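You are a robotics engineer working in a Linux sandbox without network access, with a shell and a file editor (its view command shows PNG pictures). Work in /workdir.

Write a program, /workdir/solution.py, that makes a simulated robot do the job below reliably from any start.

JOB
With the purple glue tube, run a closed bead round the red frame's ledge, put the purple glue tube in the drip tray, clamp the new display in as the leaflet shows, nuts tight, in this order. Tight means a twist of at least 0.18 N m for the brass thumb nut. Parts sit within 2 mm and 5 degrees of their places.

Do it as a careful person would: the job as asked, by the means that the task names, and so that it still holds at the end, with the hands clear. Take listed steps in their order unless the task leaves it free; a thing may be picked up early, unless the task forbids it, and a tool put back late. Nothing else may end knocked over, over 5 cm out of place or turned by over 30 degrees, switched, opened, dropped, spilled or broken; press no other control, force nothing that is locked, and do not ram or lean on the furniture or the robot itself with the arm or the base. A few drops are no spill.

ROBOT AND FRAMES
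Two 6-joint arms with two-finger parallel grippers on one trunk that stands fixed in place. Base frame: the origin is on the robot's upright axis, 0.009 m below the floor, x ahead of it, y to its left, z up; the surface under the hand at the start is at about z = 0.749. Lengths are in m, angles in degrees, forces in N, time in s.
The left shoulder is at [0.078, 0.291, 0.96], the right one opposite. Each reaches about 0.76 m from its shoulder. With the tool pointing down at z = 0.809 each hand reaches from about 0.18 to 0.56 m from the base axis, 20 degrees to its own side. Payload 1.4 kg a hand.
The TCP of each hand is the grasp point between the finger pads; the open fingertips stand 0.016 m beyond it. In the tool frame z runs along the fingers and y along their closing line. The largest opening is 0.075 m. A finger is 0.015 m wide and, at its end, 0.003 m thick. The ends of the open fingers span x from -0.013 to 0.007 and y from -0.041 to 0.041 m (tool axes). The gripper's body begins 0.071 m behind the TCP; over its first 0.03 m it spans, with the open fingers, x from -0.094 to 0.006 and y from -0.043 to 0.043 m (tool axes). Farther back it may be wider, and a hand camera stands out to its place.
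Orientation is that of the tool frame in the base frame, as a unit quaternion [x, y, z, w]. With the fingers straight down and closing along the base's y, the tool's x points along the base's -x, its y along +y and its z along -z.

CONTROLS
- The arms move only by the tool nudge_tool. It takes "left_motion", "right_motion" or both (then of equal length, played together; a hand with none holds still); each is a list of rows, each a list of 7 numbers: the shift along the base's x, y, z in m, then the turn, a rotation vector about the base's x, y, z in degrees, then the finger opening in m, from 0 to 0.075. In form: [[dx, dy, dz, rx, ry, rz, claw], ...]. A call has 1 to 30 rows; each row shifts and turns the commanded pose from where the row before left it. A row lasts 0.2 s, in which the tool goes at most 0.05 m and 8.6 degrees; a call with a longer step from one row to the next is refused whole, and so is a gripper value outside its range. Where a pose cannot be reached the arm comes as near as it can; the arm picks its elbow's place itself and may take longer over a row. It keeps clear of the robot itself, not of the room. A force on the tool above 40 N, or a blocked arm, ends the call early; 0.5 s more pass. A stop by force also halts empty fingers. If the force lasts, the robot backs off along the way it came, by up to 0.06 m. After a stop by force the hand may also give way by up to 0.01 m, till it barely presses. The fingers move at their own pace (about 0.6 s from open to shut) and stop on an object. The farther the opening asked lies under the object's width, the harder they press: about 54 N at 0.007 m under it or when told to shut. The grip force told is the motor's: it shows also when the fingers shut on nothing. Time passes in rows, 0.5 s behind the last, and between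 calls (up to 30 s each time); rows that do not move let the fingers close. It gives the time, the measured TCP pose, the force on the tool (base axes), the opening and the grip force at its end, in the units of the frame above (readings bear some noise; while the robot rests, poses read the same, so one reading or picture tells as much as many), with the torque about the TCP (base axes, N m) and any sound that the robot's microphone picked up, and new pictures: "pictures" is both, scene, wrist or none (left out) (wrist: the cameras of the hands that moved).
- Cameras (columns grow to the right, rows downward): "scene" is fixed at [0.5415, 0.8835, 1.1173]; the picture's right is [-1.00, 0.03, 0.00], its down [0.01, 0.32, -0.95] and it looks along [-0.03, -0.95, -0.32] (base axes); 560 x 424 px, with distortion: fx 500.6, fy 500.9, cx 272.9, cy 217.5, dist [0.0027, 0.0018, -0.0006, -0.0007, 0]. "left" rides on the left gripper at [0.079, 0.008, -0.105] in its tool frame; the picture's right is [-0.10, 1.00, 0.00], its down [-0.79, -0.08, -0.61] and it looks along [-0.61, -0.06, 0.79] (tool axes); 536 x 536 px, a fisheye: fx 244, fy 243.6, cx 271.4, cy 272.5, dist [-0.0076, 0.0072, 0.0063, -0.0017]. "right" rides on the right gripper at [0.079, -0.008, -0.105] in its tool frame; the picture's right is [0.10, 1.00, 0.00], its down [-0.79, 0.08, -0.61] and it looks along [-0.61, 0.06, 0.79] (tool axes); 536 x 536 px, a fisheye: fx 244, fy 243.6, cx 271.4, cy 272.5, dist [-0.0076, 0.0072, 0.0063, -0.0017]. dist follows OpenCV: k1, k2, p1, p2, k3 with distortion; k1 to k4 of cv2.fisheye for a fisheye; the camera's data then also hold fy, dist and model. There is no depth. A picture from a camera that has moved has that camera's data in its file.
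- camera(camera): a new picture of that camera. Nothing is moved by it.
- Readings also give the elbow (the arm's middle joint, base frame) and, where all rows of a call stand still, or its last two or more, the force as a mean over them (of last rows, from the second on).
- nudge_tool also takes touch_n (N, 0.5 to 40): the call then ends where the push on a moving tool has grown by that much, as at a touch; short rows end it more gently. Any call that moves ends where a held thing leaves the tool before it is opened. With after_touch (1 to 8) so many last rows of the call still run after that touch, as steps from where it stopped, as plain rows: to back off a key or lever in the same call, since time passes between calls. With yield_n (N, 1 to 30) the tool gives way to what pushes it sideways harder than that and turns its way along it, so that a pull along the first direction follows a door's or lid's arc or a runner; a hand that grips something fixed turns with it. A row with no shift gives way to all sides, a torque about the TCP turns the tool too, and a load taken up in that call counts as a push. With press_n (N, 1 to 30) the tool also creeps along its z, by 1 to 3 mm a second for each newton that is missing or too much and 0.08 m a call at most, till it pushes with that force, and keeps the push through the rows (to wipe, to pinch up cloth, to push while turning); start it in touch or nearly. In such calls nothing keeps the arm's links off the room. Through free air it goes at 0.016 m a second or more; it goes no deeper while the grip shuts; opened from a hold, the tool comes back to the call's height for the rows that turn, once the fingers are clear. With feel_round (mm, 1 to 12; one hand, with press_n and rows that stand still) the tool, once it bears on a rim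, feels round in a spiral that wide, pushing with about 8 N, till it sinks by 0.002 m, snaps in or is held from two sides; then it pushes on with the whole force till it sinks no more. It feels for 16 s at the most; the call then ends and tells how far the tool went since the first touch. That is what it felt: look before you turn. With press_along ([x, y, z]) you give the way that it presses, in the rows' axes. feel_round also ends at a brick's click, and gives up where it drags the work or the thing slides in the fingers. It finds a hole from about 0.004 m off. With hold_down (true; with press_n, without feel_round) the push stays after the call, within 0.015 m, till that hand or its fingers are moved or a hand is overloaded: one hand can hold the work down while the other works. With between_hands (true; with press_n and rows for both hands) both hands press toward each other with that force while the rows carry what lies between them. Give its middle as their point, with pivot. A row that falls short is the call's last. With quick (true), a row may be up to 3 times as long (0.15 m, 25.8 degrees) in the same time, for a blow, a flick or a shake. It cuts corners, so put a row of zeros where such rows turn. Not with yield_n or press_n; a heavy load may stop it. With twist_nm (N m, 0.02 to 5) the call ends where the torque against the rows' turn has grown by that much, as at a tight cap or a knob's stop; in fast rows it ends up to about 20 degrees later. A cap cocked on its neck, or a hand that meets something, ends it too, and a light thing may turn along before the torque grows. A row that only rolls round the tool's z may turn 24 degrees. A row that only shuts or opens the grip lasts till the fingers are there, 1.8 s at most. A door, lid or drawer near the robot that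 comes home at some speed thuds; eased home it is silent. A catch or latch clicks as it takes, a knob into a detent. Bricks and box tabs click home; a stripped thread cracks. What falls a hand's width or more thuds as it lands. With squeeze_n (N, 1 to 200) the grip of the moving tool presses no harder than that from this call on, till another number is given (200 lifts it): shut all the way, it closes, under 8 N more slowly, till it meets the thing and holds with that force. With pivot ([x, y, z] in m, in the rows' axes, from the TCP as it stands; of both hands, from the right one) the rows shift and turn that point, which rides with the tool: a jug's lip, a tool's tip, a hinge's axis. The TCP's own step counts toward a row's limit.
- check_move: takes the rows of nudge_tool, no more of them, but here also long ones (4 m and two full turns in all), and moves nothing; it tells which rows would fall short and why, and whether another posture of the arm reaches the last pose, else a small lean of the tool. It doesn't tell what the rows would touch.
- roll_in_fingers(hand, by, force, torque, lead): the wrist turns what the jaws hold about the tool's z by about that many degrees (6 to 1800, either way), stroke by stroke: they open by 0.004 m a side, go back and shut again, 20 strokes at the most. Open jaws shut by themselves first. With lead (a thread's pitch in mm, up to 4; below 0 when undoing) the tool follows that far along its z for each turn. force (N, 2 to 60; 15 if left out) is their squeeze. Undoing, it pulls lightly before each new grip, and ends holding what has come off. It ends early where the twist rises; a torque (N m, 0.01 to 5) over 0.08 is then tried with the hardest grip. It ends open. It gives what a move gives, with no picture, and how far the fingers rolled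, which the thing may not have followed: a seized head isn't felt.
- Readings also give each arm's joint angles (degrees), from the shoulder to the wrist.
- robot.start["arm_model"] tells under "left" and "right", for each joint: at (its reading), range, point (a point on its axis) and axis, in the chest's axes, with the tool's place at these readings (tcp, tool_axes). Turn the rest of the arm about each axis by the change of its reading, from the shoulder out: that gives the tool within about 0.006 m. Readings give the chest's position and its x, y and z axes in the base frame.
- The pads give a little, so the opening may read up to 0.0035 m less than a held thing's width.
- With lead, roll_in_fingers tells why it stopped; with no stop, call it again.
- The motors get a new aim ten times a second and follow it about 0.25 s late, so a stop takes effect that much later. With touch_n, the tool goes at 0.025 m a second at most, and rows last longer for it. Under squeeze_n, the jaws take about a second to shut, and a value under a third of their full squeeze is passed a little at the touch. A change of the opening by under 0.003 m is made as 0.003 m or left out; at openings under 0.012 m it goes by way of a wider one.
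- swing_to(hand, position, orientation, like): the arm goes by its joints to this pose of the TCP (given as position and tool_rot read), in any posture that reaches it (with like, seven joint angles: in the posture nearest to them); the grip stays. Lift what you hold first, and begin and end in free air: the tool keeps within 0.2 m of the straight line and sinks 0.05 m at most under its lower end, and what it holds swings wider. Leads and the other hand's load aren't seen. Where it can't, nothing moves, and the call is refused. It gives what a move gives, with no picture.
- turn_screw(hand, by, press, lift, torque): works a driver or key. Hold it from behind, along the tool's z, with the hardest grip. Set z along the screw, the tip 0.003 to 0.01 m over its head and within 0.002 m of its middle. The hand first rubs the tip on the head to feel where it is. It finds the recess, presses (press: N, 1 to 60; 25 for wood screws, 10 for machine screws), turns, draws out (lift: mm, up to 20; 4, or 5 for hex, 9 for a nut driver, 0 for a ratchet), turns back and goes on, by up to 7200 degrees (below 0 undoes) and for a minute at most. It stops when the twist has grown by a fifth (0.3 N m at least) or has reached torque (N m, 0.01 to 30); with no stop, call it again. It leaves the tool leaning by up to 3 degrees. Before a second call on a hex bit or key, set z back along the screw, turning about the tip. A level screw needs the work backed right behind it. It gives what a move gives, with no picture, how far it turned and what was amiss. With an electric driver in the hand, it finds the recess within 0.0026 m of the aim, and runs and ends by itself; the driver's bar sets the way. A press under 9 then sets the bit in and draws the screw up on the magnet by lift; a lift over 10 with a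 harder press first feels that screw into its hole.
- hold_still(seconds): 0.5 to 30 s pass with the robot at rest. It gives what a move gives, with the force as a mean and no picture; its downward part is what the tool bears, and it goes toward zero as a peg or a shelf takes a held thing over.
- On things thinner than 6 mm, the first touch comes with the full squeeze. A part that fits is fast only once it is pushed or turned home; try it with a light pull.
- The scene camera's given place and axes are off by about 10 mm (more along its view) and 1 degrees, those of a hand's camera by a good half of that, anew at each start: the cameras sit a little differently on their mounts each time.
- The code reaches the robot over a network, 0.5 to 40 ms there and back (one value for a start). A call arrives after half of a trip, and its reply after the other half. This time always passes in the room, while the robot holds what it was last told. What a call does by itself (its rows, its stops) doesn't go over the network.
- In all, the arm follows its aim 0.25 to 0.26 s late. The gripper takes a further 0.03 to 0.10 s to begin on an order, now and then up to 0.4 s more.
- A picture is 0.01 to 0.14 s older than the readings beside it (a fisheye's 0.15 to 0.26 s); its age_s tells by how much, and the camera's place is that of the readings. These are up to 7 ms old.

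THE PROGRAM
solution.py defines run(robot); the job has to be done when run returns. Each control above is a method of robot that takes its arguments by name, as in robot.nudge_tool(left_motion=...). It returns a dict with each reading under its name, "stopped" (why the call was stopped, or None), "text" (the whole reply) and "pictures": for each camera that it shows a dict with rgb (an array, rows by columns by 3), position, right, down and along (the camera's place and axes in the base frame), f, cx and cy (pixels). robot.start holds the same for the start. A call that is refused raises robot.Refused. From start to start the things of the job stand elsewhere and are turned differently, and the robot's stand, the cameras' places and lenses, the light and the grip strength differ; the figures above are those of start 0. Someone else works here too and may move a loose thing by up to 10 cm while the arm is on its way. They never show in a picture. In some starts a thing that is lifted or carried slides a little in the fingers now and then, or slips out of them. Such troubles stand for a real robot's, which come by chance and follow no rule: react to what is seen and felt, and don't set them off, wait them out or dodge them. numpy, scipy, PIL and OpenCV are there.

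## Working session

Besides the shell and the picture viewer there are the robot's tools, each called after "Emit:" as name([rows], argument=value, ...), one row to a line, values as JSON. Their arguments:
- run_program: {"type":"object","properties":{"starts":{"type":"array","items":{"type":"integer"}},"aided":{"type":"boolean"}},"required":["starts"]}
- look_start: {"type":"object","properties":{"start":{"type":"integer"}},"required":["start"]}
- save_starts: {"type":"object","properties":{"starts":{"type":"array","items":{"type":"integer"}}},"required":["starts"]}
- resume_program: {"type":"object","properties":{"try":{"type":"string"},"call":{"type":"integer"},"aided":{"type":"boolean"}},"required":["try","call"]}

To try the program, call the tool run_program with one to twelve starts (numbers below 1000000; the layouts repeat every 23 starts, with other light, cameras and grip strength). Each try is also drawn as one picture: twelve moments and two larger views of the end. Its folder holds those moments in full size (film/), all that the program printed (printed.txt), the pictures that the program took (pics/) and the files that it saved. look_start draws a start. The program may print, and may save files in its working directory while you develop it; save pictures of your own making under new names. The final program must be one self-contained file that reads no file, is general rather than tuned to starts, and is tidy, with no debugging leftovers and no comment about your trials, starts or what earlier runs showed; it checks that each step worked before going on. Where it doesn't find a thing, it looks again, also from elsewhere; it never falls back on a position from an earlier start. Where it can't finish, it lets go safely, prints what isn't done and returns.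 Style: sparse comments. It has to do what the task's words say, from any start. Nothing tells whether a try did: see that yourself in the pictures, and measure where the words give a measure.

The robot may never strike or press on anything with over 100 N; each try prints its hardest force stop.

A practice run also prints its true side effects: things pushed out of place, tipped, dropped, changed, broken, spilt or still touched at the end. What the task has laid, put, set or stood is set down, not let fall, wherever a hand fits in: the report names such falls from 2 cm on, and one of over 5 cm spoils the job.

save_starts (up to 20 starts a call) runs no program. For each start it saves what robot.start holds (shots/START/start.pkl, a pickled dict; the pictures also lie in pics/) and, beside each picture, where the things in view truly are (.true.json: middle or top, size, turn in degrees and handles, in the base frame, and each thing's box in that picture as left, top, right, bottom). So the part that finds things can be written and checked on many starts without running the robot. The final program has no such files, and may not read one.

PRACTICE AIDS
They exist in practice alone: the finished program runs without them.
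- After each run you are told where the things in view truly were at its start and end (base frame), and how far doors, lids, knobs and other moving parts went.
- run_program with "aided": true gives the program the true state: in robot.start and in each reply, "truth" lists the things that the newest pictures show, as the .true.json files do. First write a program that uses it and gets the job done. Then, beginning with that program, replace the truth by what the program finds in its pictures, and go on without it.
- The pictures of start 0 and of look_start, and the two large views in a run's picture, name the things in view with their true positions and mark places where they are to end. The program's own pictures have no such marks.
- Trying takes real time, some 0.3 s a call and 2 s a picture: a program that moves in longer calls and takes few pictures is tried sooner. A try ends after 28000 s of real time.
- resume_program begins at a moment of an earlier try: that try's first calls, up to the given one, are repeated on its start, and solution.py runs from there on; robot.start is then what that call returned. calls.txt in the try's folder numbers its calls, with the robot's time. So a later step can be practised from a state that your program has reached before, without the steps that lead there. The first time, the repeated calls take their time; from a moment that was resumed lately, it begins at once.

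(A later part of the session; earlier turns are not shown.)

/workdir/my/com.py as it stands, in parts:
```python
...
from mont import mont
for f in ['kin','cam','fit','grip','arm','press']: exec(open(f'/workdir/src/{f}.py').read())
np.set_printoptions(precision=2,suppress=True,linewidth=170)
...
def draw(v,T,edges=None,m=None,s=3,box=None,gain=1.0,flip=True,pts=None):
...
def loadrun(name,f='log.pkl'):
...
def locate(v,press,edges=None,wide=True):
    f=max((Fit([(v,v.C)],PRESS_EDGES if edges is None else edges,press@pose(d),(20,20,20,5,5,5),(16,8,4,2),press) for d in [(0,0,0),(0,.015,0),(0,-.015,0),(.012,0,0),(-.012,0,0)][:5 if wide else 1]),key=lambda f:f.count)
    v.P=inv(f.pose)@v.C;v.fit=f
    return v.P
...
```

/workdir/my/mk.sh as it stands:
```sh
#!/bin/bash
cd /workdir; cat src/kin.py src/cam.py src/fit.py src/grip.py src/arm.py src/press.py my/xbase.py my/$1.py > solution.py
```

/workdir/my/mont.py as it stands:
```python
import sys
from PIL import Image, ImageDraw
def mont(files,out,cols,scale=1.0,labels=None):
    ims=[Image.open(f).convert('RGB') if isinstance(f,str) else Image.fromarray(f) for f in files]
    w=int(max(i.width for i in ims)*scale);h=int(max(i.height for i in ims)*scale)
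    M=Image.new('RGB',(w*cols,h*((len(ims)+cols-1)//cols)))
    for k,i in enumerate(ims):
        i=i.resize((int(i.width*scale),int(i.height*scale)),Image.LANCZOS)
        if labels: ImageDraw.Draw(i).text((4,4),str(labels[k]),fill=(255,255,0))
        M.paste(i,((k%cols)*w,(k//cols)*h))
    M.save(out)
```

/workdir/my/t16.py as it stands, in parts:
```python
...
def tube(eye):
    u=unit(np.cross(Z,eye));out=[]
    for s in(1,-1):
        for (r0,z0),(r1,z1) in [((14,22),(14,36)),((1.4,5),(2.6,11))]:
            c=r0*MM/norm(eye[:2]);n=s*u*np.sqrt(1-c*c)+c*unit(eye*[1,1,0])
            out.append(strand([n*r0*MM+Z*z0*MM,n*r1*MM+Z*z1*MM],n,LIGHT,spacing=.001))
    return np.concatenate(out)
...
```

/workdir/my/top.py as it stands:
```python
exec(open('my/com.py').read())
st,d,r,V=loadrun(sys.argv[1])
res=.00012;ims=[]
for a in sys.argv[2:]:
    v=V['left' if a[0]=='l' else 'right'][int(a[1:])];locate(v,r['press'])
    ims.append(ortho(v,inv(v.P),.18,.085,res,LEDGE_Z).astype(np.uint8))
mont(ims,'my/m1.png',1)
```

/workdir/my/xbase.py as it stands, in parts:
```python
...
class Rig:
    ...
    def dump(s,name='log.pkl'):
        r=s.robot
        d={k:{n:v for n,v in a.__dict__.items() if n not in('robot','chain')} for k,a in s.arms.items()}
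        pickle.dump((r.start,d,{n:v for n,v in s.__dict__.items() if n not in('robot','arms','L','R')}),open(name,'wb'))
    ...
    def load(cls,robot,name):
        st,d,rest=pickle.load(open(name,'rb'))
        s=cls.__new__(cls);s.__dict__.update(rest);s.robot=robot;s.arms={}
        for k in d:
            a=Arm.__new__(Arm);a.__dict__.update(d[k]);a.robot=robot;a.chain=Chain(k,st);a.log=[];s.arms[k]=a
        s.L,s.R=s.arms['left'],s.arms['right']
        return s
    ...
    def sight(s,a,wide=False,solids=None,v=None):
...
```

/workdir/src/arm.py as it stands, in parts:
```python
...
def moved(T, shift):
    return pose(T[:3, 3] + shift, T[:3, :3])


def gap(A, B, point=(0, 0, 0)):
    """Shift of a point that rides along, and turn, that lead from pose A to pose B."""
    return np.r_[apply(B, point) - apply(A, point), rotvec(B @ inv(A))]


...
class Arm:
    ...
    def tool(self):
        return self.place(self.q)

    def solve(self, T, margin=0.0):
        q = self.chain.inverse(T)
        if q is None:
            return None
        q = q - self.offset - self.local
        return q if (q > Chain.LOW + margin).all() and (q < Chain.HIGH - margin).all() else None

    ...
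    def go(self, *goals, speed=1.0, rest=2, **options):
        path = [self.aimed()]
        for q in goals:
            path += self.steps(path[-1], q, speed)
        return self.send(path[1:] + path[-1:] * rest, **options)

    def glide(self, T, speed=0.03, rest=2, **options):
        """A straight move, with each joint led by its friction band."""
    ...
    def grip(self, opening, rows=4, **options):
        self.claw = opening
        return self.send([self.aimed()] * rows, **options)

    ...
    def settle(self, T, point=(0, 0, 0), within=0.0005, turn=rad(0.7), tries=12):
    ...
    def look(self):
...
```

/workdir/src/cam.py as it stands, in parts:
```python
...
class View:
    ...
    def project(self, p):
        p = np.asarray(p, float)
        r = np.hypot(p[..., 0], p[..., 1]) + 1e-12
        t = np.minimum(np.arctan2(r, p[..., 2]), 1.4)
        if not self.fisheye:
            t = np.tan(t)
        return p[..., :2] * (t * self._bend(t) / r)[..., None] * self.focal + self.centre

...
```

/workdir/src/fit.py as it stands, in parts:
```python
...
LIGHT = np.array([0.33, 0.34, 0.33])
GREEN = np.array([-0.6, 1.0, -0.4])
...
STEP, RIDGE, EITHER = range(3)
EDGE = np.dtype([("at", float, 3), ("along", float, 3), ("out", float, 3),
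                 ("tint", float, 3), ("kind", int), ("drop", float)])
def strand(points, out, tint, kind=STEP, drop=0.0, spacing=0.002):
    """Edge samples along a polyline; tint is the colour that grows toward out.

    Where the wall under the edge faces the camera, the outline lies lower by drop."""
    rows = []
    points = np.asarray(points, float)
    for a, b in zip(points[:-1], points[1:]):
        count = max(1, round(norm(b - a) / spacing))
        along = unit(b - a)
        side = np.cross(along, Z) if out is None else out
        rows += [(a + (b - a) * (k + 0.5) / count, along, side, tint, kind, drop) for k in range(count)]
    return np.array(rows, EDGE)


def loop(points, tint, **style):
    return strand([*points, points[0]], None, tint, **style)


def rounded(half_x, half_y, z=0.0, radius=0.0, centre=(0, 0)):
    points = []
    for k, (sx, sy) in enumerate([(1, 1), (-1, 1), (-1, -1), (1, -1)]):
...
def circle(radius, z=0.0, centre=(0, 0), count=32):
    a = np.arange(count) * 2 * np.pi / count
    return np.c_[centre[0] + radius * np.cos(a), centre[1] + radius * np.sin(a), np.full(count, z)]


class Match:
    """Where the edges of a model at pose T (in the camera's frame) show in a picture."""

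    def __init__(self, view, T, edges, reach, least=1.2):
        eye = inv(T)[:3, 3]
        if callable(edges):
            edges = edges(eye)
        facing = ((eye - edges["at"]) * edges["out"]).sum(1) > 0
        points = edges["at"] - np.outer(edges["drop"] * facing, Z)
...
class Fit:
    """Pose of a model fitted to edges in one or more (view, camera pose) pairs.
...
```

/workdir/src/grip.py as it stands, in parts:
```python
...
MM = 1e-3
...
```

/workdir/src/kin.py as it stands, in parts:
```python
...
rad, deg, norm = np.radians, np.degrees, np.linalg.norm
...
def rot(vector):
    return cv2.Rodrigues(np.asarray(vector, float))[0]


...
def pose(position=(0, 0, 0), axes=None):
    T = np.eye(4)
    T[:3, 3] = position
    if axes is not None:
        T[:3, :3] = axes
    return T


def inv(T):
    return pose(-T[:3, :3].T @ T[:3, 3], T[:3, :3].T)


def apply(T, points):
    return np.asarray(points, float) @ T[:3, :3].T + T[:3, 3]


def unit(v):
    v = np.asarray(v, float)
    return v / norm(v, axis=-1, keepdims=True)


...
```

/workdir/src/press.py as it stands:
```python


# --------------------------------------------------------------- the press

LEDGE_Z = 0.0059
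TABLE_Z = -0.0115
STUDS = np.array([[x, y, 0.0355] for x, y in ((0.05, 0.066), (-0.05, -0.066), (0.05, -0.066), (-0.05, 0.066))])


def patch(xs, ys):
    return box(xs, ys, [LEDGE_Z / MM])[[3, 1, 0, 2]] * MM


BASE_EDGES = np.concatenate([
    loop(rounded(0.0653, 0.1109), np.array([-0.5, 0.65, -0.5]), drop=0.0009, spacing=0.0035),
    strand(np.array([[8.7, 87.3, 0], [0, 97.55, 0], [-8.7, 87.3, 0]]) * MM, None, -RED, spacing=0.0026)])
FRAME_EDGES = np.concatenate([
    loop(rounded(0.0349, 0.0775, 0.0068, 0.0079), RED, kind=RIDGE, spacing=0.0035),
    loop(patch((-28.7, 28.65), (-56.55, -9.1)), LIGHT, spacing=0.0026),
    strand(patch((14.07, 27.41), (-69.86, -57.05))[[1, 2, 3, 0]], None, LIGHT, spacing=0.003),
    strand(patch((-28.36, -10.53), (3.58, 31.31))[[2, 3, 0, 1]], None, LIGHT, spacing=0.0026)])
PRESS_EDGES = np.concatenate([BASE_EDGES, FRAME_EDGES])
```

View /workdir/my/m0.png

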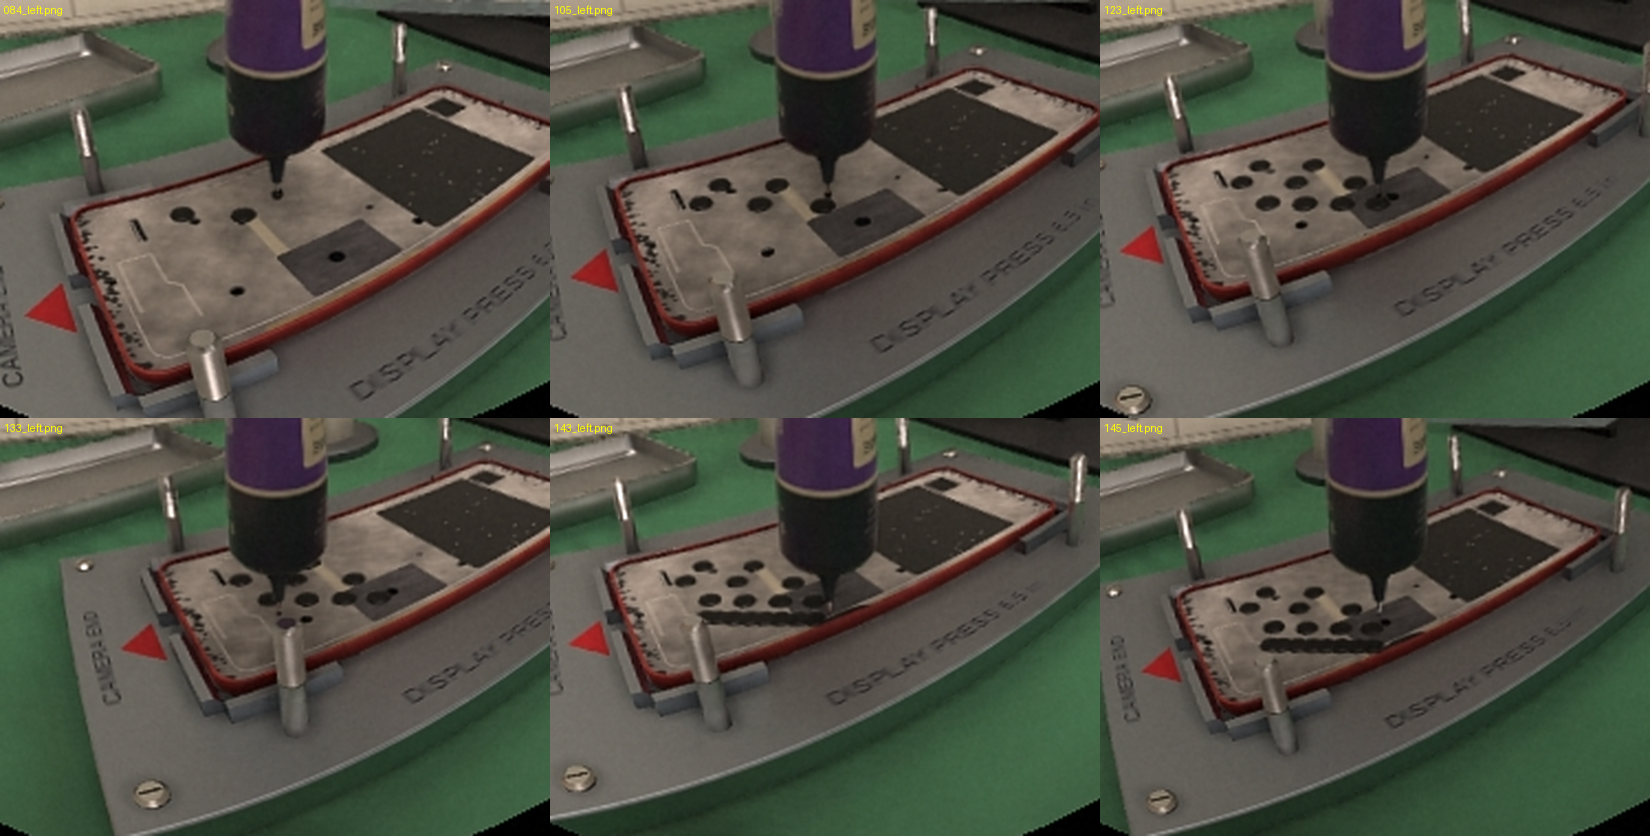

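View /workdir/my/m1.png

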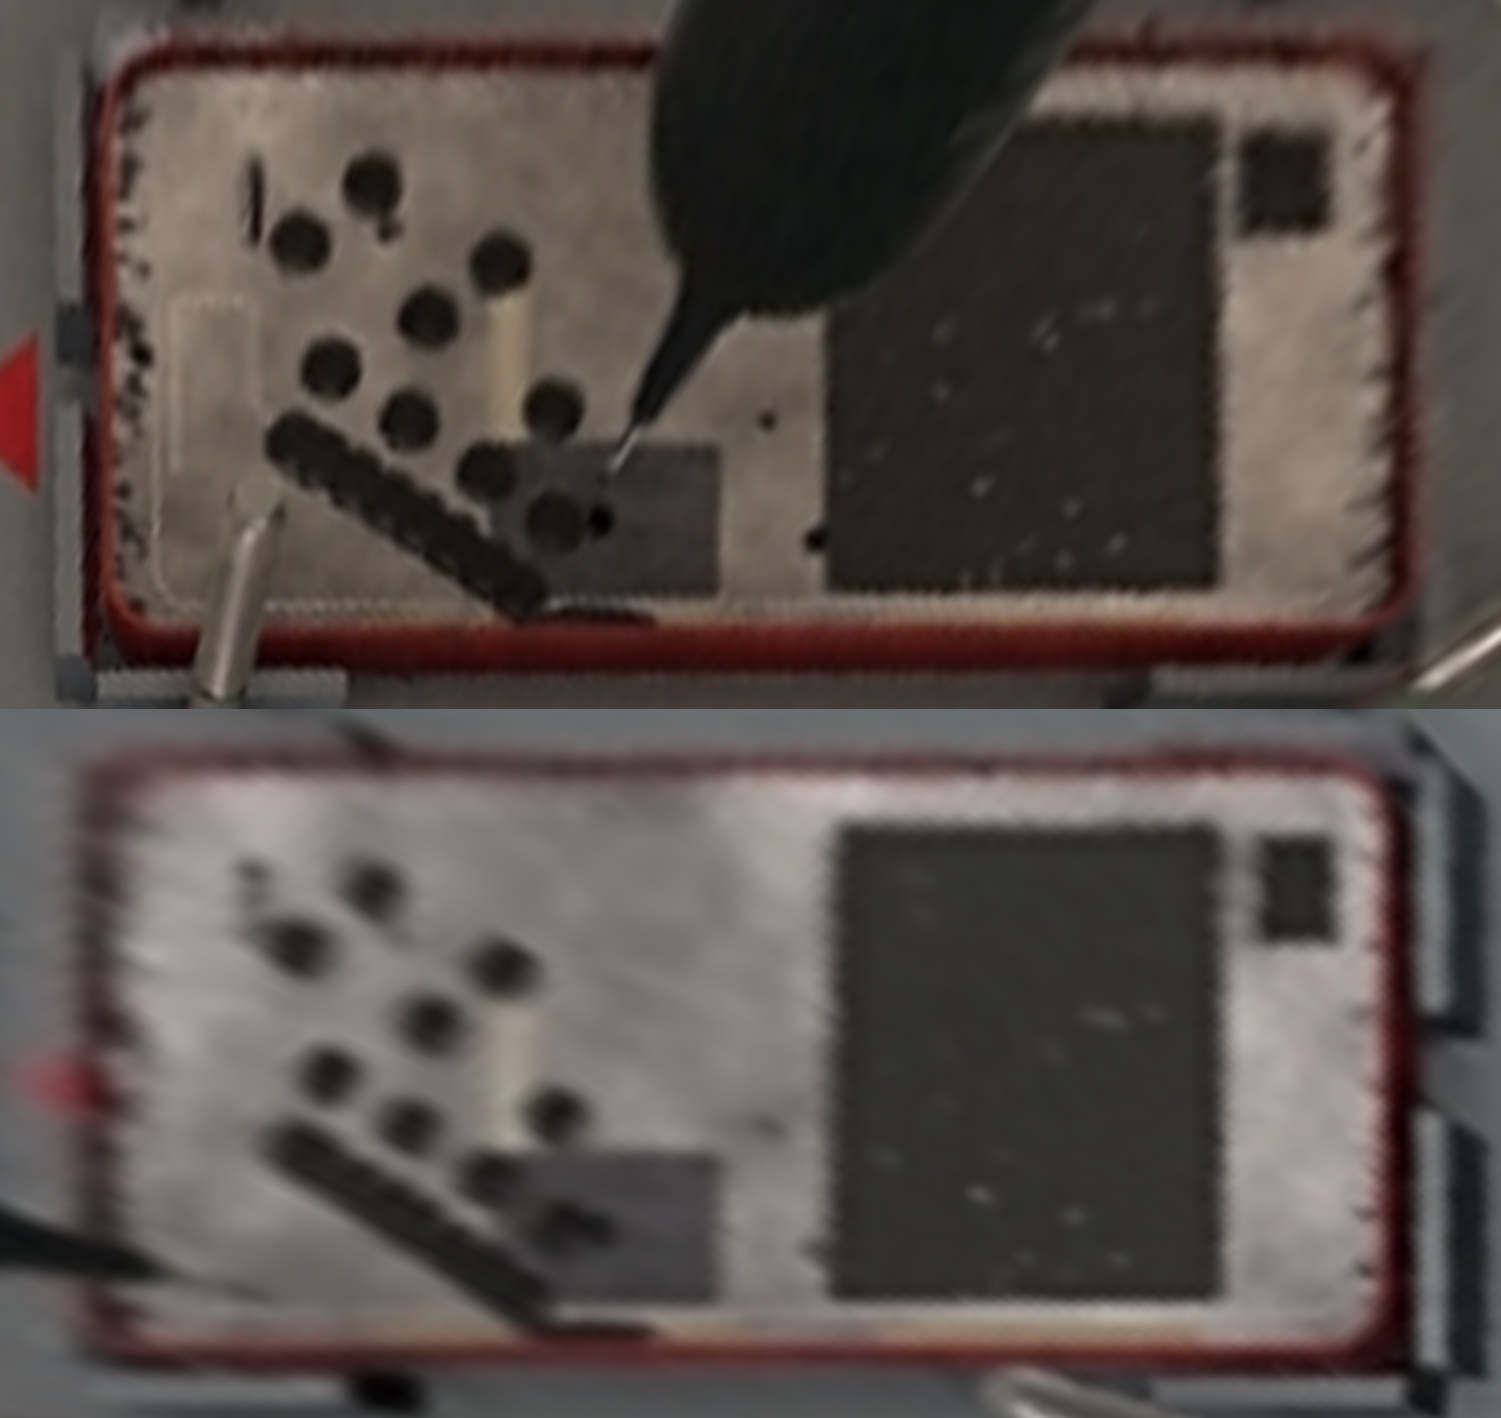

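```bash
cd /workdir
python - <<'E'
s=open('src/fit.py').read()
s=s.replace('''class Match:''','''def outline(solid, eye, tint, **style):
    """Edge samples along the silhouette of a convex solid, seen from eye."""
    ahead = unit(solid.mean(0) - eye)
    right = unit(np.cross(ahead, [0.01, 0.02, 1]))
    rays = solid - eye
    flat = np.c_[rays @ right, rays @ np.cross(ahead, right)] / (rays @ ahead)[:, None]
    hull = solid[cv2.convexHull(flat.astype(np.float32), returnPoints=False).ravel()]
    edges = loop(hull, tint, **style)
    edges["out"] = unit(np.cross(edges["along"], edges["at"] - eye))
    return edges


def toward(edges, eye, least=0.25):
    return edges[(unit((eye - edges["at"]) * [1, 1, 0]) * edges["out"]).sum(1) > least]


class Match:''')
old=s[s.index("    rows = []\n    points = np.asarray"):s.index("def loop(")]
s=s.replace(old,'''    points = np.asarray(points, float)
    legs = np.diff(points, axis=0)
    marks = np.r_[0, np.cumsum(norm(legs, axis=1))]
    count = max(1, round(marks[-1] / spacing))
    stations = (np.arange(count) + 0.5) * marks[-1] / count
    leg = np.searchsorted(marks, stations) - 1
    edges = np.zeros(count, EDGE)
    edges["along"] = unit(legs[leg])
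    edges["at"] = points[leg] + edges["along"] * (stations - marks[leg])[:, None]
    edges["out"] = np.cross(edges["along"], Z) if out is None else out
    edges["tint"], edges["kind"], edges["drop"] = tint, kind, drop
    return edges


''')
open('src/fit.py','w').write(s)
E
cat > my/t18.py <<'E'
exec(open('my/com.py').read())
st,d,r,V=loadrun('010_start21')
W=V['right'][2:6]+V['left'][-2:]
for v in W: locate(v,r['press'])
def ovals(rows): return np.concatenate([circle(1,z)*[a,b,1] for z,a,b in rows])*MM
N=dict(z0=21.5,r0=10.5,z1=24.5,a1=13.4,b1=13.4,zr=48,ar=14.4,br=13.2,a2=17,b2=11.5,n0=5.3,m0=1.6,m1=2.6)
def model(g):
    p=type('P',(),dict(zip(N,g)))
    low=ovals([(p.z0,p.r0,p.r0),(p.z1,p.a1,p.b1),(p.zr,p.ar,p.br)]);up=ovals([(p.zr,p.ar,p.br),(78,p.a2,p.b2)]);noz=ovals([(p.n0,p.m0,p.m0),(14.3,p.m1,p.m1)])
    ring=loop(ovals([(p.zr,p.ar,p.br)]),LIGHT,kind=RIDGE,spacing=.0015)
    def f(eye):
        a=outline(low,eye,LIGHT,spacing=.0015);b=outline(up,eye,GREEN,spacing=.002);c=outline(noz,eye,LIGHT,spacing=.001)
        side=unit(np.cross(Z,eye))
        return np.concatenate([a[(a['at'][:,2]<.045)&(abs(a['at']@side)>.0045)],b[abs(b['at'][:,2]-.063)<.013],c[c['at'][:,2]<.0125],toward(ring,eye,.4)])
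    return f
g=np.array(list(N.values()));g0=g.copy()
T=pickle.load(open('/tmp/tube.pkl','rb'))
f=Fit([(v,v.P) for v in W],model(g),T,(3,3,3,3,3,3),(3,2));print(gap(T,f.pose)*1000,f.support,f.sigma*1000)
for v in W:
    h=Fit([(v,v.P)],model(g),T,(5,5,5,5,5,3),(3,2));print(gap(T,h.pose)*1000,round(h.support,2),h.sigma*1000)
mont([draw(v,inv(v.P)@f.pose,model(g),s=4,box=140,gain=1.4) for v in W],'my/m0.png',3)
E
python my/t18.py
```

```text
[  0.33  -0.32   0.2   -7.49 -19.75  11.37] 0.8002915451895044 [ 0.09  0.11  0.05  2.63  2.03 15.11]
[  1.41   1.97  -0.14  -9.75 -18.88  -7.03] 0.83 [ 0.21  1.18  0.56 23.03  4.99 50.93]
[  1.53   2.7    0.63  10.5  -23.55   0.59] 0.84 [ 0.2   0.93  0.32 25.34  4.5  51.8 ]
[  0.82   1.12   0.18 -18.53 -12.14   0.65] 0.74 [ 0.16  0.56  0.16 18.98  3.22 51.52]
[  1.92   4.93   0.52  18.38 -17.1   -0.61] 0.8 [ 0.27  1.73  0.42 35.61  8.18 51.73]
[ 2.85 -1.38 -1.95  1.91  4.23 -8.69] 0.9 [ 0.62  0.16  0.54  3.81 10.47 48.37]
[ 2.55 -1.57 -1.35 -7.76 -6.87 -2.3 ] 0.91 [ 0.61  0.16  0.52  3.68 10.38 48.44]
```

View /workdir/my/m0.png

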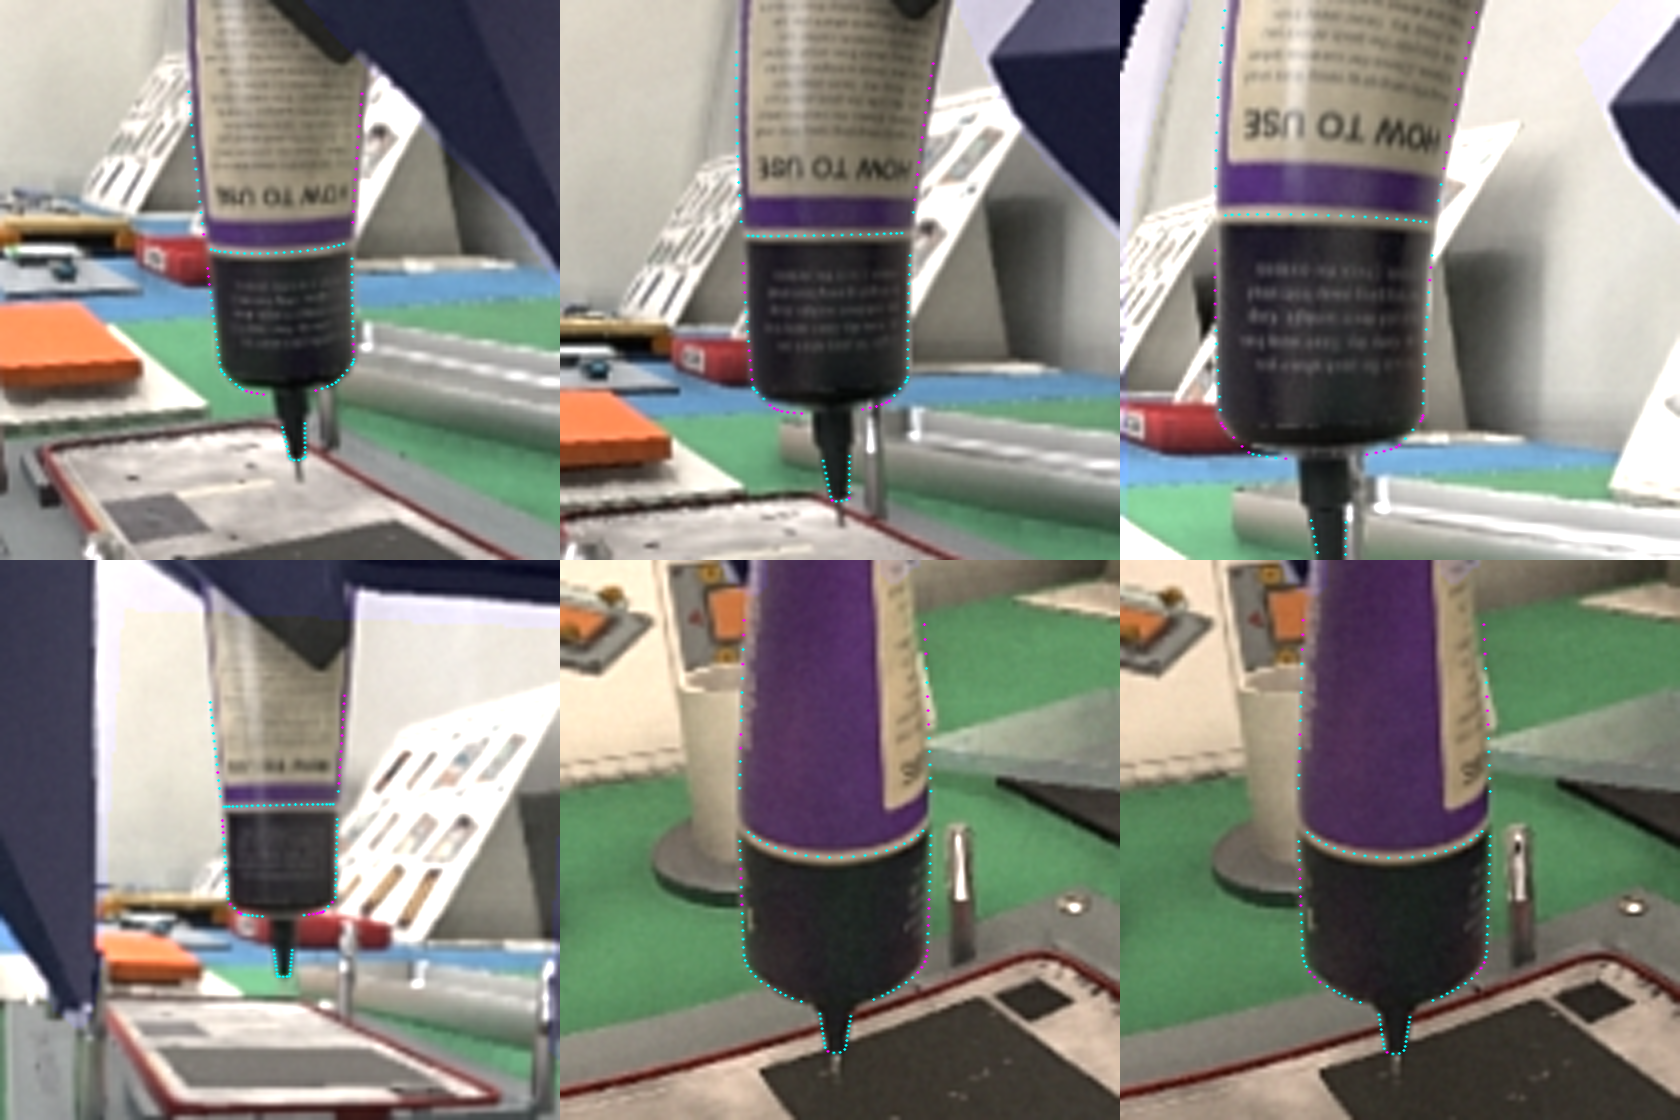

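```bash
cd /workdir && cat >> my/com.py <<'E'
from scipy.spatial import cKDTree
def curve(v,T,edges):
    eye=inv(T)[:3,3]
    if callable(edges): edges=edges(eye)
    facing=((eye-edges['at'])*edges['out']).sum(1)>0
    P=edges['at']-np.outer(edges['drop']*facing,Z);uv=v.project(apply(T,P))
    al=unit(v.project(apply(T,P+1e-4*edges['along']))-uv+1e-12);n=al[:,::-1]*[1,-1]
    n*=np.where((n*(v.project(apply(T,P+1e-4*edges['out']))-uv)).sum(1)<0,-1,1)[:,None]
    return uv,n
def tune(model,N,groups,spread,sig=1.0,rounds=3):
    # groups: list of [sights,pose]; model(P) with attribute access
    K=list(N);g0=np.array([N[k] for k in K],float);g=g0.copy();mk=lambda g:model(type('P',(),dict(zip(K,g))))
    sc=np.r_[np.array(spread[:3])*1e-3,rad(spread[3:])];pri=[G[1] for G in groups]
    for it in range(rounds):
        E=mk(g);Es=[mk(g+.05*d) for d in np.eye(len(g))];H=np.eye(len(g))/sig**2;b=(g-g0)/sig**2;al=[]
        for G,p0 in zip(groups,pri):
            f=Fit(G[0],E,G[1],spread,(3,2),p0);G[1]=f.pose
            def err(E,T):
                r=[]
                for (v,C),m in zip(G[0],f.matches):
                    if not len(m.pixels): continue
                    uv,n=curve(v,inv(C)@T,E);k=cKDTree(np.c_[uv,n*3]).query(np.c_[m.view.project(apply(inv(C)@f.pose,m.points)),m.normal*3])[1];r.append(((uv[k]-m.pixels)*n[k]).sum(1))
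                return np.concatenate(r)
            e=err(E,f.pose);w=np.concatenate([m.weight for m in f.matches])/(1+(e/.6)**2)**2/.5**2;al.append(e)
            Jg=np.stack([(err(x,f.pose)-e)/.05 for x in Es],1).clip(-6,6);Jp=np.stack([(err(E,f.pose@pose(d[:3]*sc[:3]*1e-3,rot(d[3:]*sc[3:]*1e-3)))-e)/1e-3 for d in np.eye(6)],1)
            A=np.linalg.inv(Jp.T@(Jp*w[:,None])+np.eye(6));B=Jg.T@(Jp*w[:,None])
            H+=Jg.T@(Jg*w[:,None])-B@A@B.T;b+=Jg.T@(w*e)
        g=g-np.linalg.solve(H,b);e=np.concatenate(al);print('tune',it,len(e),np.median(abs(e)))
    s=np.sqrt(np.diag(np.linalg.inv(H)));print(', '.join(f'{k}={x:.2f}' for k,x in zip(K,g)),'\n sig',s)
    return mk(g)
E
cat > my/t18.py <<'E'
exec(open('my/com.py').read())
st,d,r,V=loadrun('010_start21')
W=V['right'][2:6]+V['left'][-2:]
for v in W: locate(v,r['press'])
def ovals(rows): return np.concatenate([circle(1,z)*[a,b,1] for z,a,b in rows])*MM
N=dict(z0=22,r0=10.,z1=24.5,a1=13.4,b1=13.4,zr=48,ar=14.4,br=13.2,a2=17,b2=11.5,m0=1.6,m1=2.6)
def model(p):
    low=ovals([(p.z0,p.r0,p.r0),(p.z1,p.a1,p.b1),(p.zr,p.ar,p.br)]);up=ovals([(p.zr,p.ar,p.br),(78,p.a2,p.b2)]);noz=ovals([(5.3,p.m0,p.m0),(14.3,p.m1,p.m1)])
    ring=loop(ovals([(p.zr,p.ar,p.br)]),LIGHT,kind=RIDGE,spacing=.0015)
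    def f(eye):
        a=outline(low,eye,LIGHT,spacing=.0015);b=outline(up,eye,GREEN,spacing=.002);c=outline(noz,eye,LIGHT,spacing=.001)
        side=unit(np.cross(Z,eye))
        return np.concatenate([a[(a['at'][:,2]<.045)&(abs(a['at']@side)>.0045)],b[abs(b['at'][:,2]-.063)<.013],c[c['at'][:,2]<.0125],toward(ring,eye,.4)])
    return f
T=pickle.load(open('/tmp/tube.pkl','rb'))
G=[[[(v,v.P) for v in W],T]]
E=tune(model,N,G,(3,3,3,3,3,2),rounds=4);print(gap(T,G[0][1])*1000);T=G[0][1]
for v in W:
    h=Fit([(v,v.P)],E,T,(5,5,5,5,5,3),(3,2));print(gap(T,h.pose)*1000,round(h.support,2),h.sigma*1000)
E
python my/t18.py
```

```text
tune 0 639 0.3807614892223367
tune 1 636 0.2679078831003353
tune 2 628 0.24944873214481672
tune 3 633 0.25046058365993634
z0=22.36, r0=10.96, z1=24.03, a1=13.03, b1=12.87, zr=47.61, ar=14.30, br=13.19, a2=17.59, b2=10.93, m0=1.40, m1=2.87 
 sig [0.12 0.22 0.16 0.08 0.07 0.11 0.08 0.08 0.15 0.18 0.08 0.1 ]
[  0.11  -0.42   0.41  -7.44 -10.06  -8.33]
[ 0.12  0.07 -0.13 -5.96  0.52 -7.9 ] 0.84 [ 0.2   1.14  0.53 22.18  4.55 50.97]
[-0.    0.07  0.07 -1.64  3.08 -1.66] 0.89 [ 0.16  0.73  0.26 21.04  3.82 51.04]
[ -0.05   0.3   -0.08 -12.01   7.69   4.56] 0.79 [ 0.15  0.5   0.15 17.58  3.2  51.6 ]
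[ 0.34  0.3   0.08 26.85 -7.97  4.83] 0.89 [ 0.25  1.6   0.39 32.63  6.98 51.26]
[ 0.58 -0.11 -0.69  5.33  6.59  0.59] 0.86 [ 0.62  0.15  0.54  3.77 11.16 48.72]
[ 0.44 -0.36 -0.32 -1.56  0.3  -1.21] 0.89 [ 0.59  0.15  0.5   3.51 10.54 48.3 ]
```

```bash
cd /workdir && cat > src/tube.py <<'E'


# ---------------------------------------------------------------- the tube

def ovals(*rows):
    return np.concatenate([circle(1, z) * [a, b, 1] for z, a, b in rows]) * MM


TUBE_RING = (47.6, 14.3, 13.2)
TUBE_NOZZLE = ovals((5.3, 1.4, 1.4), (14.3, 2.85, 2.85))
TUBE_SHOULDER = ovals((22.35, 10.95, 10.95), (24.05, 13.0, 12.85), TUBE_RING)
TUBE_WAIST = ovals(TUBE_RING, (78, 17.6, 10.9))
TUBE_TAIL = ovals((78, 17.6, 10.9), (117, 21, 6), (153, 23, 1))
TUBE_SOLIDS = [ovals((0, 1, 1), (22, 4, 4)), TUBE_SHOULDER, TUBE_WAIST, TUBE_TAIL]


def tube_edges(eye):
    nozzle = outline(TUBE_NOZZLE, eye, LIGHT, spacing=0.001)
    shoulder = outline(TUBE_SHOULDER, eye, LIGHT, spacing=0.0015)
    waist = outline(TUBE_WAIST, eye, GREEN)
    beside = abs(shoulder["at"] @ unit(np.cross(Z, eye))) > 0.0045
    return np.concatenate([nozzle[nozzle["at"][:, 2] < 0.0125], shoulder[beside & (shoulder["at"][:, 2] < 0.045)],
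                           waist[abs(waist["at"][:, 2] - 0.063) < 0.013],
                           toward(loop(ovals(TUBE_RING), LIGHT, kind=RIDGE, spacing=0.0015), eye, 0.4)])
E
sed -i 's#src/press.py#src/press.py src/tube.py#' my/mk.sh; sed -i "s/'arm','press'\]/'arm','press','tube']/" my/com.py
cat >> my/xbase.py <<'E'
    def tubeview(s,both=True,wide=False):
        a,b=s.L,s.R;S=[]
        for c in (a,b)[:1+both]:
            v=c.look();u=v.usable.copy();M=inv(c.tool)@a.tool
            s.sight(c,solids=[apply(M@s.G,x) for x in TUBE_SOLIDS],v=v);v.usable=u
            S.append((v,c.tool@c.mount))
        f=Fit(S,tube_edges,a.tool@s.G,(6,6,6,4,4,2) if wide else (2,2,2,2,2,1) if both else (.4,.4,.2,.3,.3,.3),(14,8,4,2) if wide else (5,3,2))
        G=inv(a.tool)@f.pose;print('tube',round(f.support,2),(inv(s.G)@G)[:3,3]*1000,G[:3,3]*1000);s.G=G
    def where(s): return apply(inv(s.press)@s.L.tool,s.G[:3,3])*1000-[0,0,5.9]
E
cat > my/e7.py <<'E'
def run(robot):
    g=Rig.load(robot,'/workdir/runs/010_start21/log.pkl');a=g.L;b=g.R
    g.G=pickle.load(open('/tmp/tubeG.pkl','rb'))
    P=g.press[:3,3]
    b.go(b.solve(pose(P+(0.02,-.17,.11),facing(rad(25),rad(33)))),speed=.5);g.sight(b,True)
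    g.tubeview()
    for x,y,h,sq,n in [(29.2,45,1.5,25,2),(27.7,15,1.5,25,2),(34.7,-15,2.5,25,2),(36.2,-45,2.5,25,2),(-32.2,-20,1.5,25,30),(-32.2,50,1.5,17,10),(-10,74.3,1.5,20,1)]:
        T=g.press@pose([x*MM,y*MM,LEDGE_Z+h*MM],rot(-Y*rad(x/6))@rot(Z*rad(-25)))
        a.glide(moved(a.tool,[0,0,.018]));a.glide(moved(T@inv(g.G),[0,0,.014]));a.settle(moved(T@inv(g.G),[0,0,.003]),g.G[:3,3],within=.001);g.tubeview(False)
        a.settle(T@inv(g.G),g.G[:3,3],turn=rad(1.5));g.tubeview(False);a.settle(T@inv(g.G),g.G[:3,3],turn=rad(1.5))
        a.grip(0,rows=n,squeeze_n=sq);f=a.reply['left_finger_force']
        a.grip(0,rows=2,squeeze_n=8)
        g.tubeview();print('DOT',x,y,g.where(),f,a.reply['left_finger_force'])
    a.glide(moved(a.tool,[0,0,.03]));a.glide(moved(a.tool,[0,.1,.03]))
    b.go(b.solve(pose(P+(0.07,-.02,.07),facing(rad(10),rad(0)))),speed=.5);g.sight(b,True)
    b.go(b.solve(pose(P+(0.08,0,.04),facing(rad(0),rad(-10)))),speed=.5);g.sight(b,True)
    g.dump()
E
my/mk.sh e7
```

```text
(no output)
```

Emit:
resume_program(try="010_start21", call=38)

```text
start 21: the program crashed; ended at 225 s after 146 calls; force stops 0; side effects: dp glue is still touched; picture: runs/012_start21/film.png
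truly, at the start (base frame, m): purple glue tube middle [0.571, -0.009, 0.827], turned -19.0 degrees; red frame middle [0.411, 0.048, 0.754], turned -179.0 degrees; drip top [0.555, 0.175, 0.742], turned -73.0 degrees; new display middle [0.298, 0.295, 0.752], turned 179.0 degrees; rubber press pad middle [0.403, 0.293, 0.755], turned -91.0 degrees; clear press plate middle [0.541, -0.16, 0.768], turned 13.0 degrees; brass thumb nut middle [0.346, -0.326, 0.745], turned 74.0 degrees; brass thumb nut middle [0.286, -0.042, 0.745], turned 67.0 degrees; brass thumb nut middle [0.272, -0.234, 0.745], turned 43.0 degrees; brass thumb nut middle [0.314, 0.129, 0.745], turned 165.0 degrees; clamp rest middle [0.443, -0.187, 0.745], turned -93.0 degrees; display rest middle [0.348, 0.294, 0.745], turned -91.0 degrees; drip tray middle [0.555, 0.175, 0.747], turned -73.0 degrees; glue stand middle [0.571, -0.009, 0.769], turned -109.0 degrees; teal mister middle [0.448, -0.417, 0.793], turned -89.0 degrees; blue swab tube middle [0.548, -0.4, 0.779], turned -89.0 degrees
truly, at the end (base frame, m): purple glue tube middle [0.396, 0.222, 0.888], turned -25.0 degrees; red frame middle [0.411, 0.048, 0.754], turned -179.0 degrees; drip top [0.555, 0.175, 0.742], turned -73.0 degrees; new display middle [0.298, 0.295, 0.752], turned 179.0 degrees; rubber press pad middle [0.403, 0.293, 0.755], turned -91.0 degrees; clear press plate middle [0.541, -0.16, 0.768], turned 13.0 degrees; brass thumb nut middle [0.346, -0.326, 0.745], turned 74.0 degrees; brass thumb nut middle [0.286, -0.042, 0.745], turned 67.0 degrees; brass thumb nut middle [0.272, -0.234, 0.745], turned 43.0 degrees; brass thumb nut middle [0.314, 0.129, 0.745], turned 165.0 degrees; clamp rest middle [0.443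, -0.187, 0.745], turned -93.0 degrees; display rest middle [0.348, 0.294, 0.745], turned -91.0 degrees; glue stand middle [0.571, -0.009, 0.769], turned -109.0 degrees; drip tray middle [0.555, 0.175, 0.747], turned -73.0 degrees; teal mister middle [0.448, -0.417, 0.793], turned -89.0 degrees; blue swab tube middle [0.548, -0.4, 0.779], turned -89.0 degrees
] [-0.01 -0.06 -0.  ]
tube 0.76 [ 0.14 -0.03 -0.05] [73.02  3.91 58.2 ]
sight left 269 0.98 [ 0.02 -0.13 -0.09] [ 0.04 -0.05 -0.05]
tube 0.76 [ 0.11  0.01 -0.03] [72.97  3.93 58.3 ]
sight left 269 0.98 [0.28 0.19 0.06] [-0.09 -0.06  0.02]
sight right 415 0.95 [0.08 0.07 0.03] [-0.   -0.04  0.01]
tube 0.84 [-0.44  0.02  0.18] [73.12  3.94 57.85]
DOT 36.2 -45 [ 35.76 -45.12   2.52] 21.6 10.6
sight left 348 0.99 [0.27 0.16 0.23] [ 0.04 -0.03  0.29]
tube 0.57 [ 0.3  -0.01  0.  ] [72.92  3.93 58.08]
sight left 346 0.98 [0.29 0.22 0.2 ] [-0.1   0.05  0.  ]
tube 0.59 [ 0.24  0.12 -0.05] [72.8   4.05 58.29]
sight left 349 0.98 [ 0.05 -0.03  0.04] [ 0.04 -0.06  0.04]
sight right 372 0.98 [0.18 0.04 0.01] [-0.    0.01  0.01]
tube 0.67 [-0.88  0.42  0.06] [73.31  4.47 57.57]
DOT -32.2 -20 [-32.64 -18.92   1.93] 21.4 10.3
sight left 384 0.95 [-0.61 -2.13  0.49] [-0.15 -0.09 -0.18]
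tube 0.87 [ 0.1  -0.52 -0.11] [73.36  3.95 57.74]
sight left 388 0.96 [0.05 0.24 0.08] [-0.05 -0.06 -0.04]
tube 0.83 [ 0.17 -0.17 -0.09] [73.32  3.79 57.93]
sight left 388 0.95 [0.31 0.47 0.01] [-0.   -0.01  0.05]
sight right 414 0.95 [ 0.03 -0.04  0.1 ] [-0.01  0.02 -0.02]
tube 0.87 [-0.31 -0.11  0.53] [73.13  3.66 57.36]
DOT -32.2 50 [-32.38  50.     1.96] 15.0 9.6
sight left 411 0.97 [0.27 0.07 0.51] [-0.16 -0.01  0.02]
tube 0.65 [-0.03  0.2  -0.1 ] [73.21  3.86 57.39]
sight left 409 0.97 [ 0.1   0.5  -0.33] [-0.06 -0.01  0.05]
tube 0.68 [ 0.11  0.04 -0.06] [73.18  3.91 57.52]
sight left 405 0.96 [-0.52 -1.44  0.13] [-0.    0.01 -0.23]
sight right 432 0.98 [-0.08  0.01  0.11] [-0.03 -0.03 -0.04]
tube 0.79 [ 0.16  0.09 -0.07] [73.12  4.   57.69]
DOT -10 74.3 [-10.44  72.93   1.14] 18.2 10.4
Traceback (most recent call last):
  File "solution.py", line 625, in run
    b.go(b.solve(pose(P+(0.07,-.02,.07),facing(rad(10),rad(0)))),speed=.5);g.sight(b,True)
    ~~~~^^^^^^^^^^^^^^^^^^^^^^^^^^^^^^^^^^^^^^^^^^^^^^^^^^^^^^^^^^^^^^^^^^
  File "solution.py", line 452, in go
    path += self.steps(path[-1], q, speed)
            ~~~~~~~~~~^^^^^^^^^^^^^^^^^^^^
  File "solution.py", line 444, in steps
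    poses = [self.chain.forward(a + (b - a) * t) for t in np.linspace(0, 1, 9)]
                                     ~~^~~
TypeError: unsupported operand type(s) for -: 'NoneType' and 'float'
```

```bash
cd /workdir && grep -v sight runs/012_start21/printed.txt; python my/top.py 012_start21 r-1 r-2
```

```text
tube 0.9 [ 0.4  -0.52  0.34] [72.99  4.24 58.19]
tube 0.75 [-0.08 -0.09  0.  ] [73.04  4.16 58.13]
tube 0.74 [-0.01 -0.05  0.01] [73.04  4.1  58.12]
tube 0.77 [0.31 0.32 0.35] [72.56  4.4  58.11]
DOT 29.2 45 [29.55 45.02  1.66] 22.0 10.2
tube 0.68 [ 0.06 -0.07 -0.1 ] [72.6   4.34 58.23]
tube 0.69 [ 0.1  -0.08 -0.07] [72.59  4.26 58.36]
tube 0.81 [-0.3  -0.07 -0.14] [72.89  4.21 58.22]
DOT 27.7 15 [27.31 14.67  0.89] 21.8 10.4
tube 0.74 [ 0.11 -0.07 -0.08] [72.88  4.14 58.36]
tube 0.75 [ 0.07 -0.16 -0.08] [72.9   3.98 58.47]
tube 0.81 [-0.42 -0.04  0.15] [73.07  3.94 58.06]
DOT 34.7 -15 [ 33.58 -15.73   2.94] 22.0 10.6
tube 0.76 [ 0.14 -0.03 -0.05] [73.02  3.91 58.2 ]
tube 0.76 [ 0.11  0.01 -0.03] [72.97  3.93 58.3 ]
tube 0.84 [-0.44  0.02  0.18] [73.12  3.94 57.85]
DOT 36.2 -45 [ 35.76 -45.12   2.52] 21.6 10.6
tube 0.57 [ 0.3  -0.01  0.  ] [72.92  3.93 58.08]
tube 0.59 [ 0.24  0.12 -0.05] [72.8   4.05 58.29]
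tube 0.67 [-0.88  0.42  0.06] [73.31  4.47 57.57]
DOT -32.2 -20 [-32.64 -18.92   1.93] 21.4 10.3
tube 0.87 [ 0.1  -0.52 -0.11] [73.36  3.95 57.74]
tube 0.83 [ 0.17 -0.17 -0.09] [73.32  3.79 57.93]
tube 0.87 [-0.31 -0.11  0.53] [73.13  3.66 57.36]
DOT -32.2 50 [-32.38  50.     1.96] 15.0 9.6
tube 0.65 [-0.03  0.2  -0.1 ] [73.21  3.86 57.39]
tube 0.68 [ 0.11  0.04 -0.06] [73.18  3.91 57.52]
tube 0.79 [ 0.16  0.09 -0.07] [73.12  4.   57.69]
DOT -10 74.3 [-10.44  72.93   1.14] 18.2 10.4
Traceback (most recent call last):
  File "solution.py", line 625, in run
  File "solution.py", line 452, in go
    path += self.steps(path[-1], q, speed)
            ~~~~~~~~~~^^^^^^^^^^^^^^^^^^^^
  File "solution.py", line 444, in steps
    poses = [self.chain.forward(a + (b - a) * t) for t in np.linspace(0, 1, 9)]
                                     ~~^~~
TypeError: unsupported operand type(s) for -: 'NoneType' and 'float'Traceback (most recent call last):
  File "/workdir/my/top.py", line 2, in <module>
    st,d,r,V=loadrun(sys.argv[1])
             ~~~~~~~^^^^^^^^^^^^^
  File "<string>", line 51, in loadrun
FileNotFoundError: [Errno 2] No such file or directory: '/workdir/runs/012_start21/log.pkl'
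```

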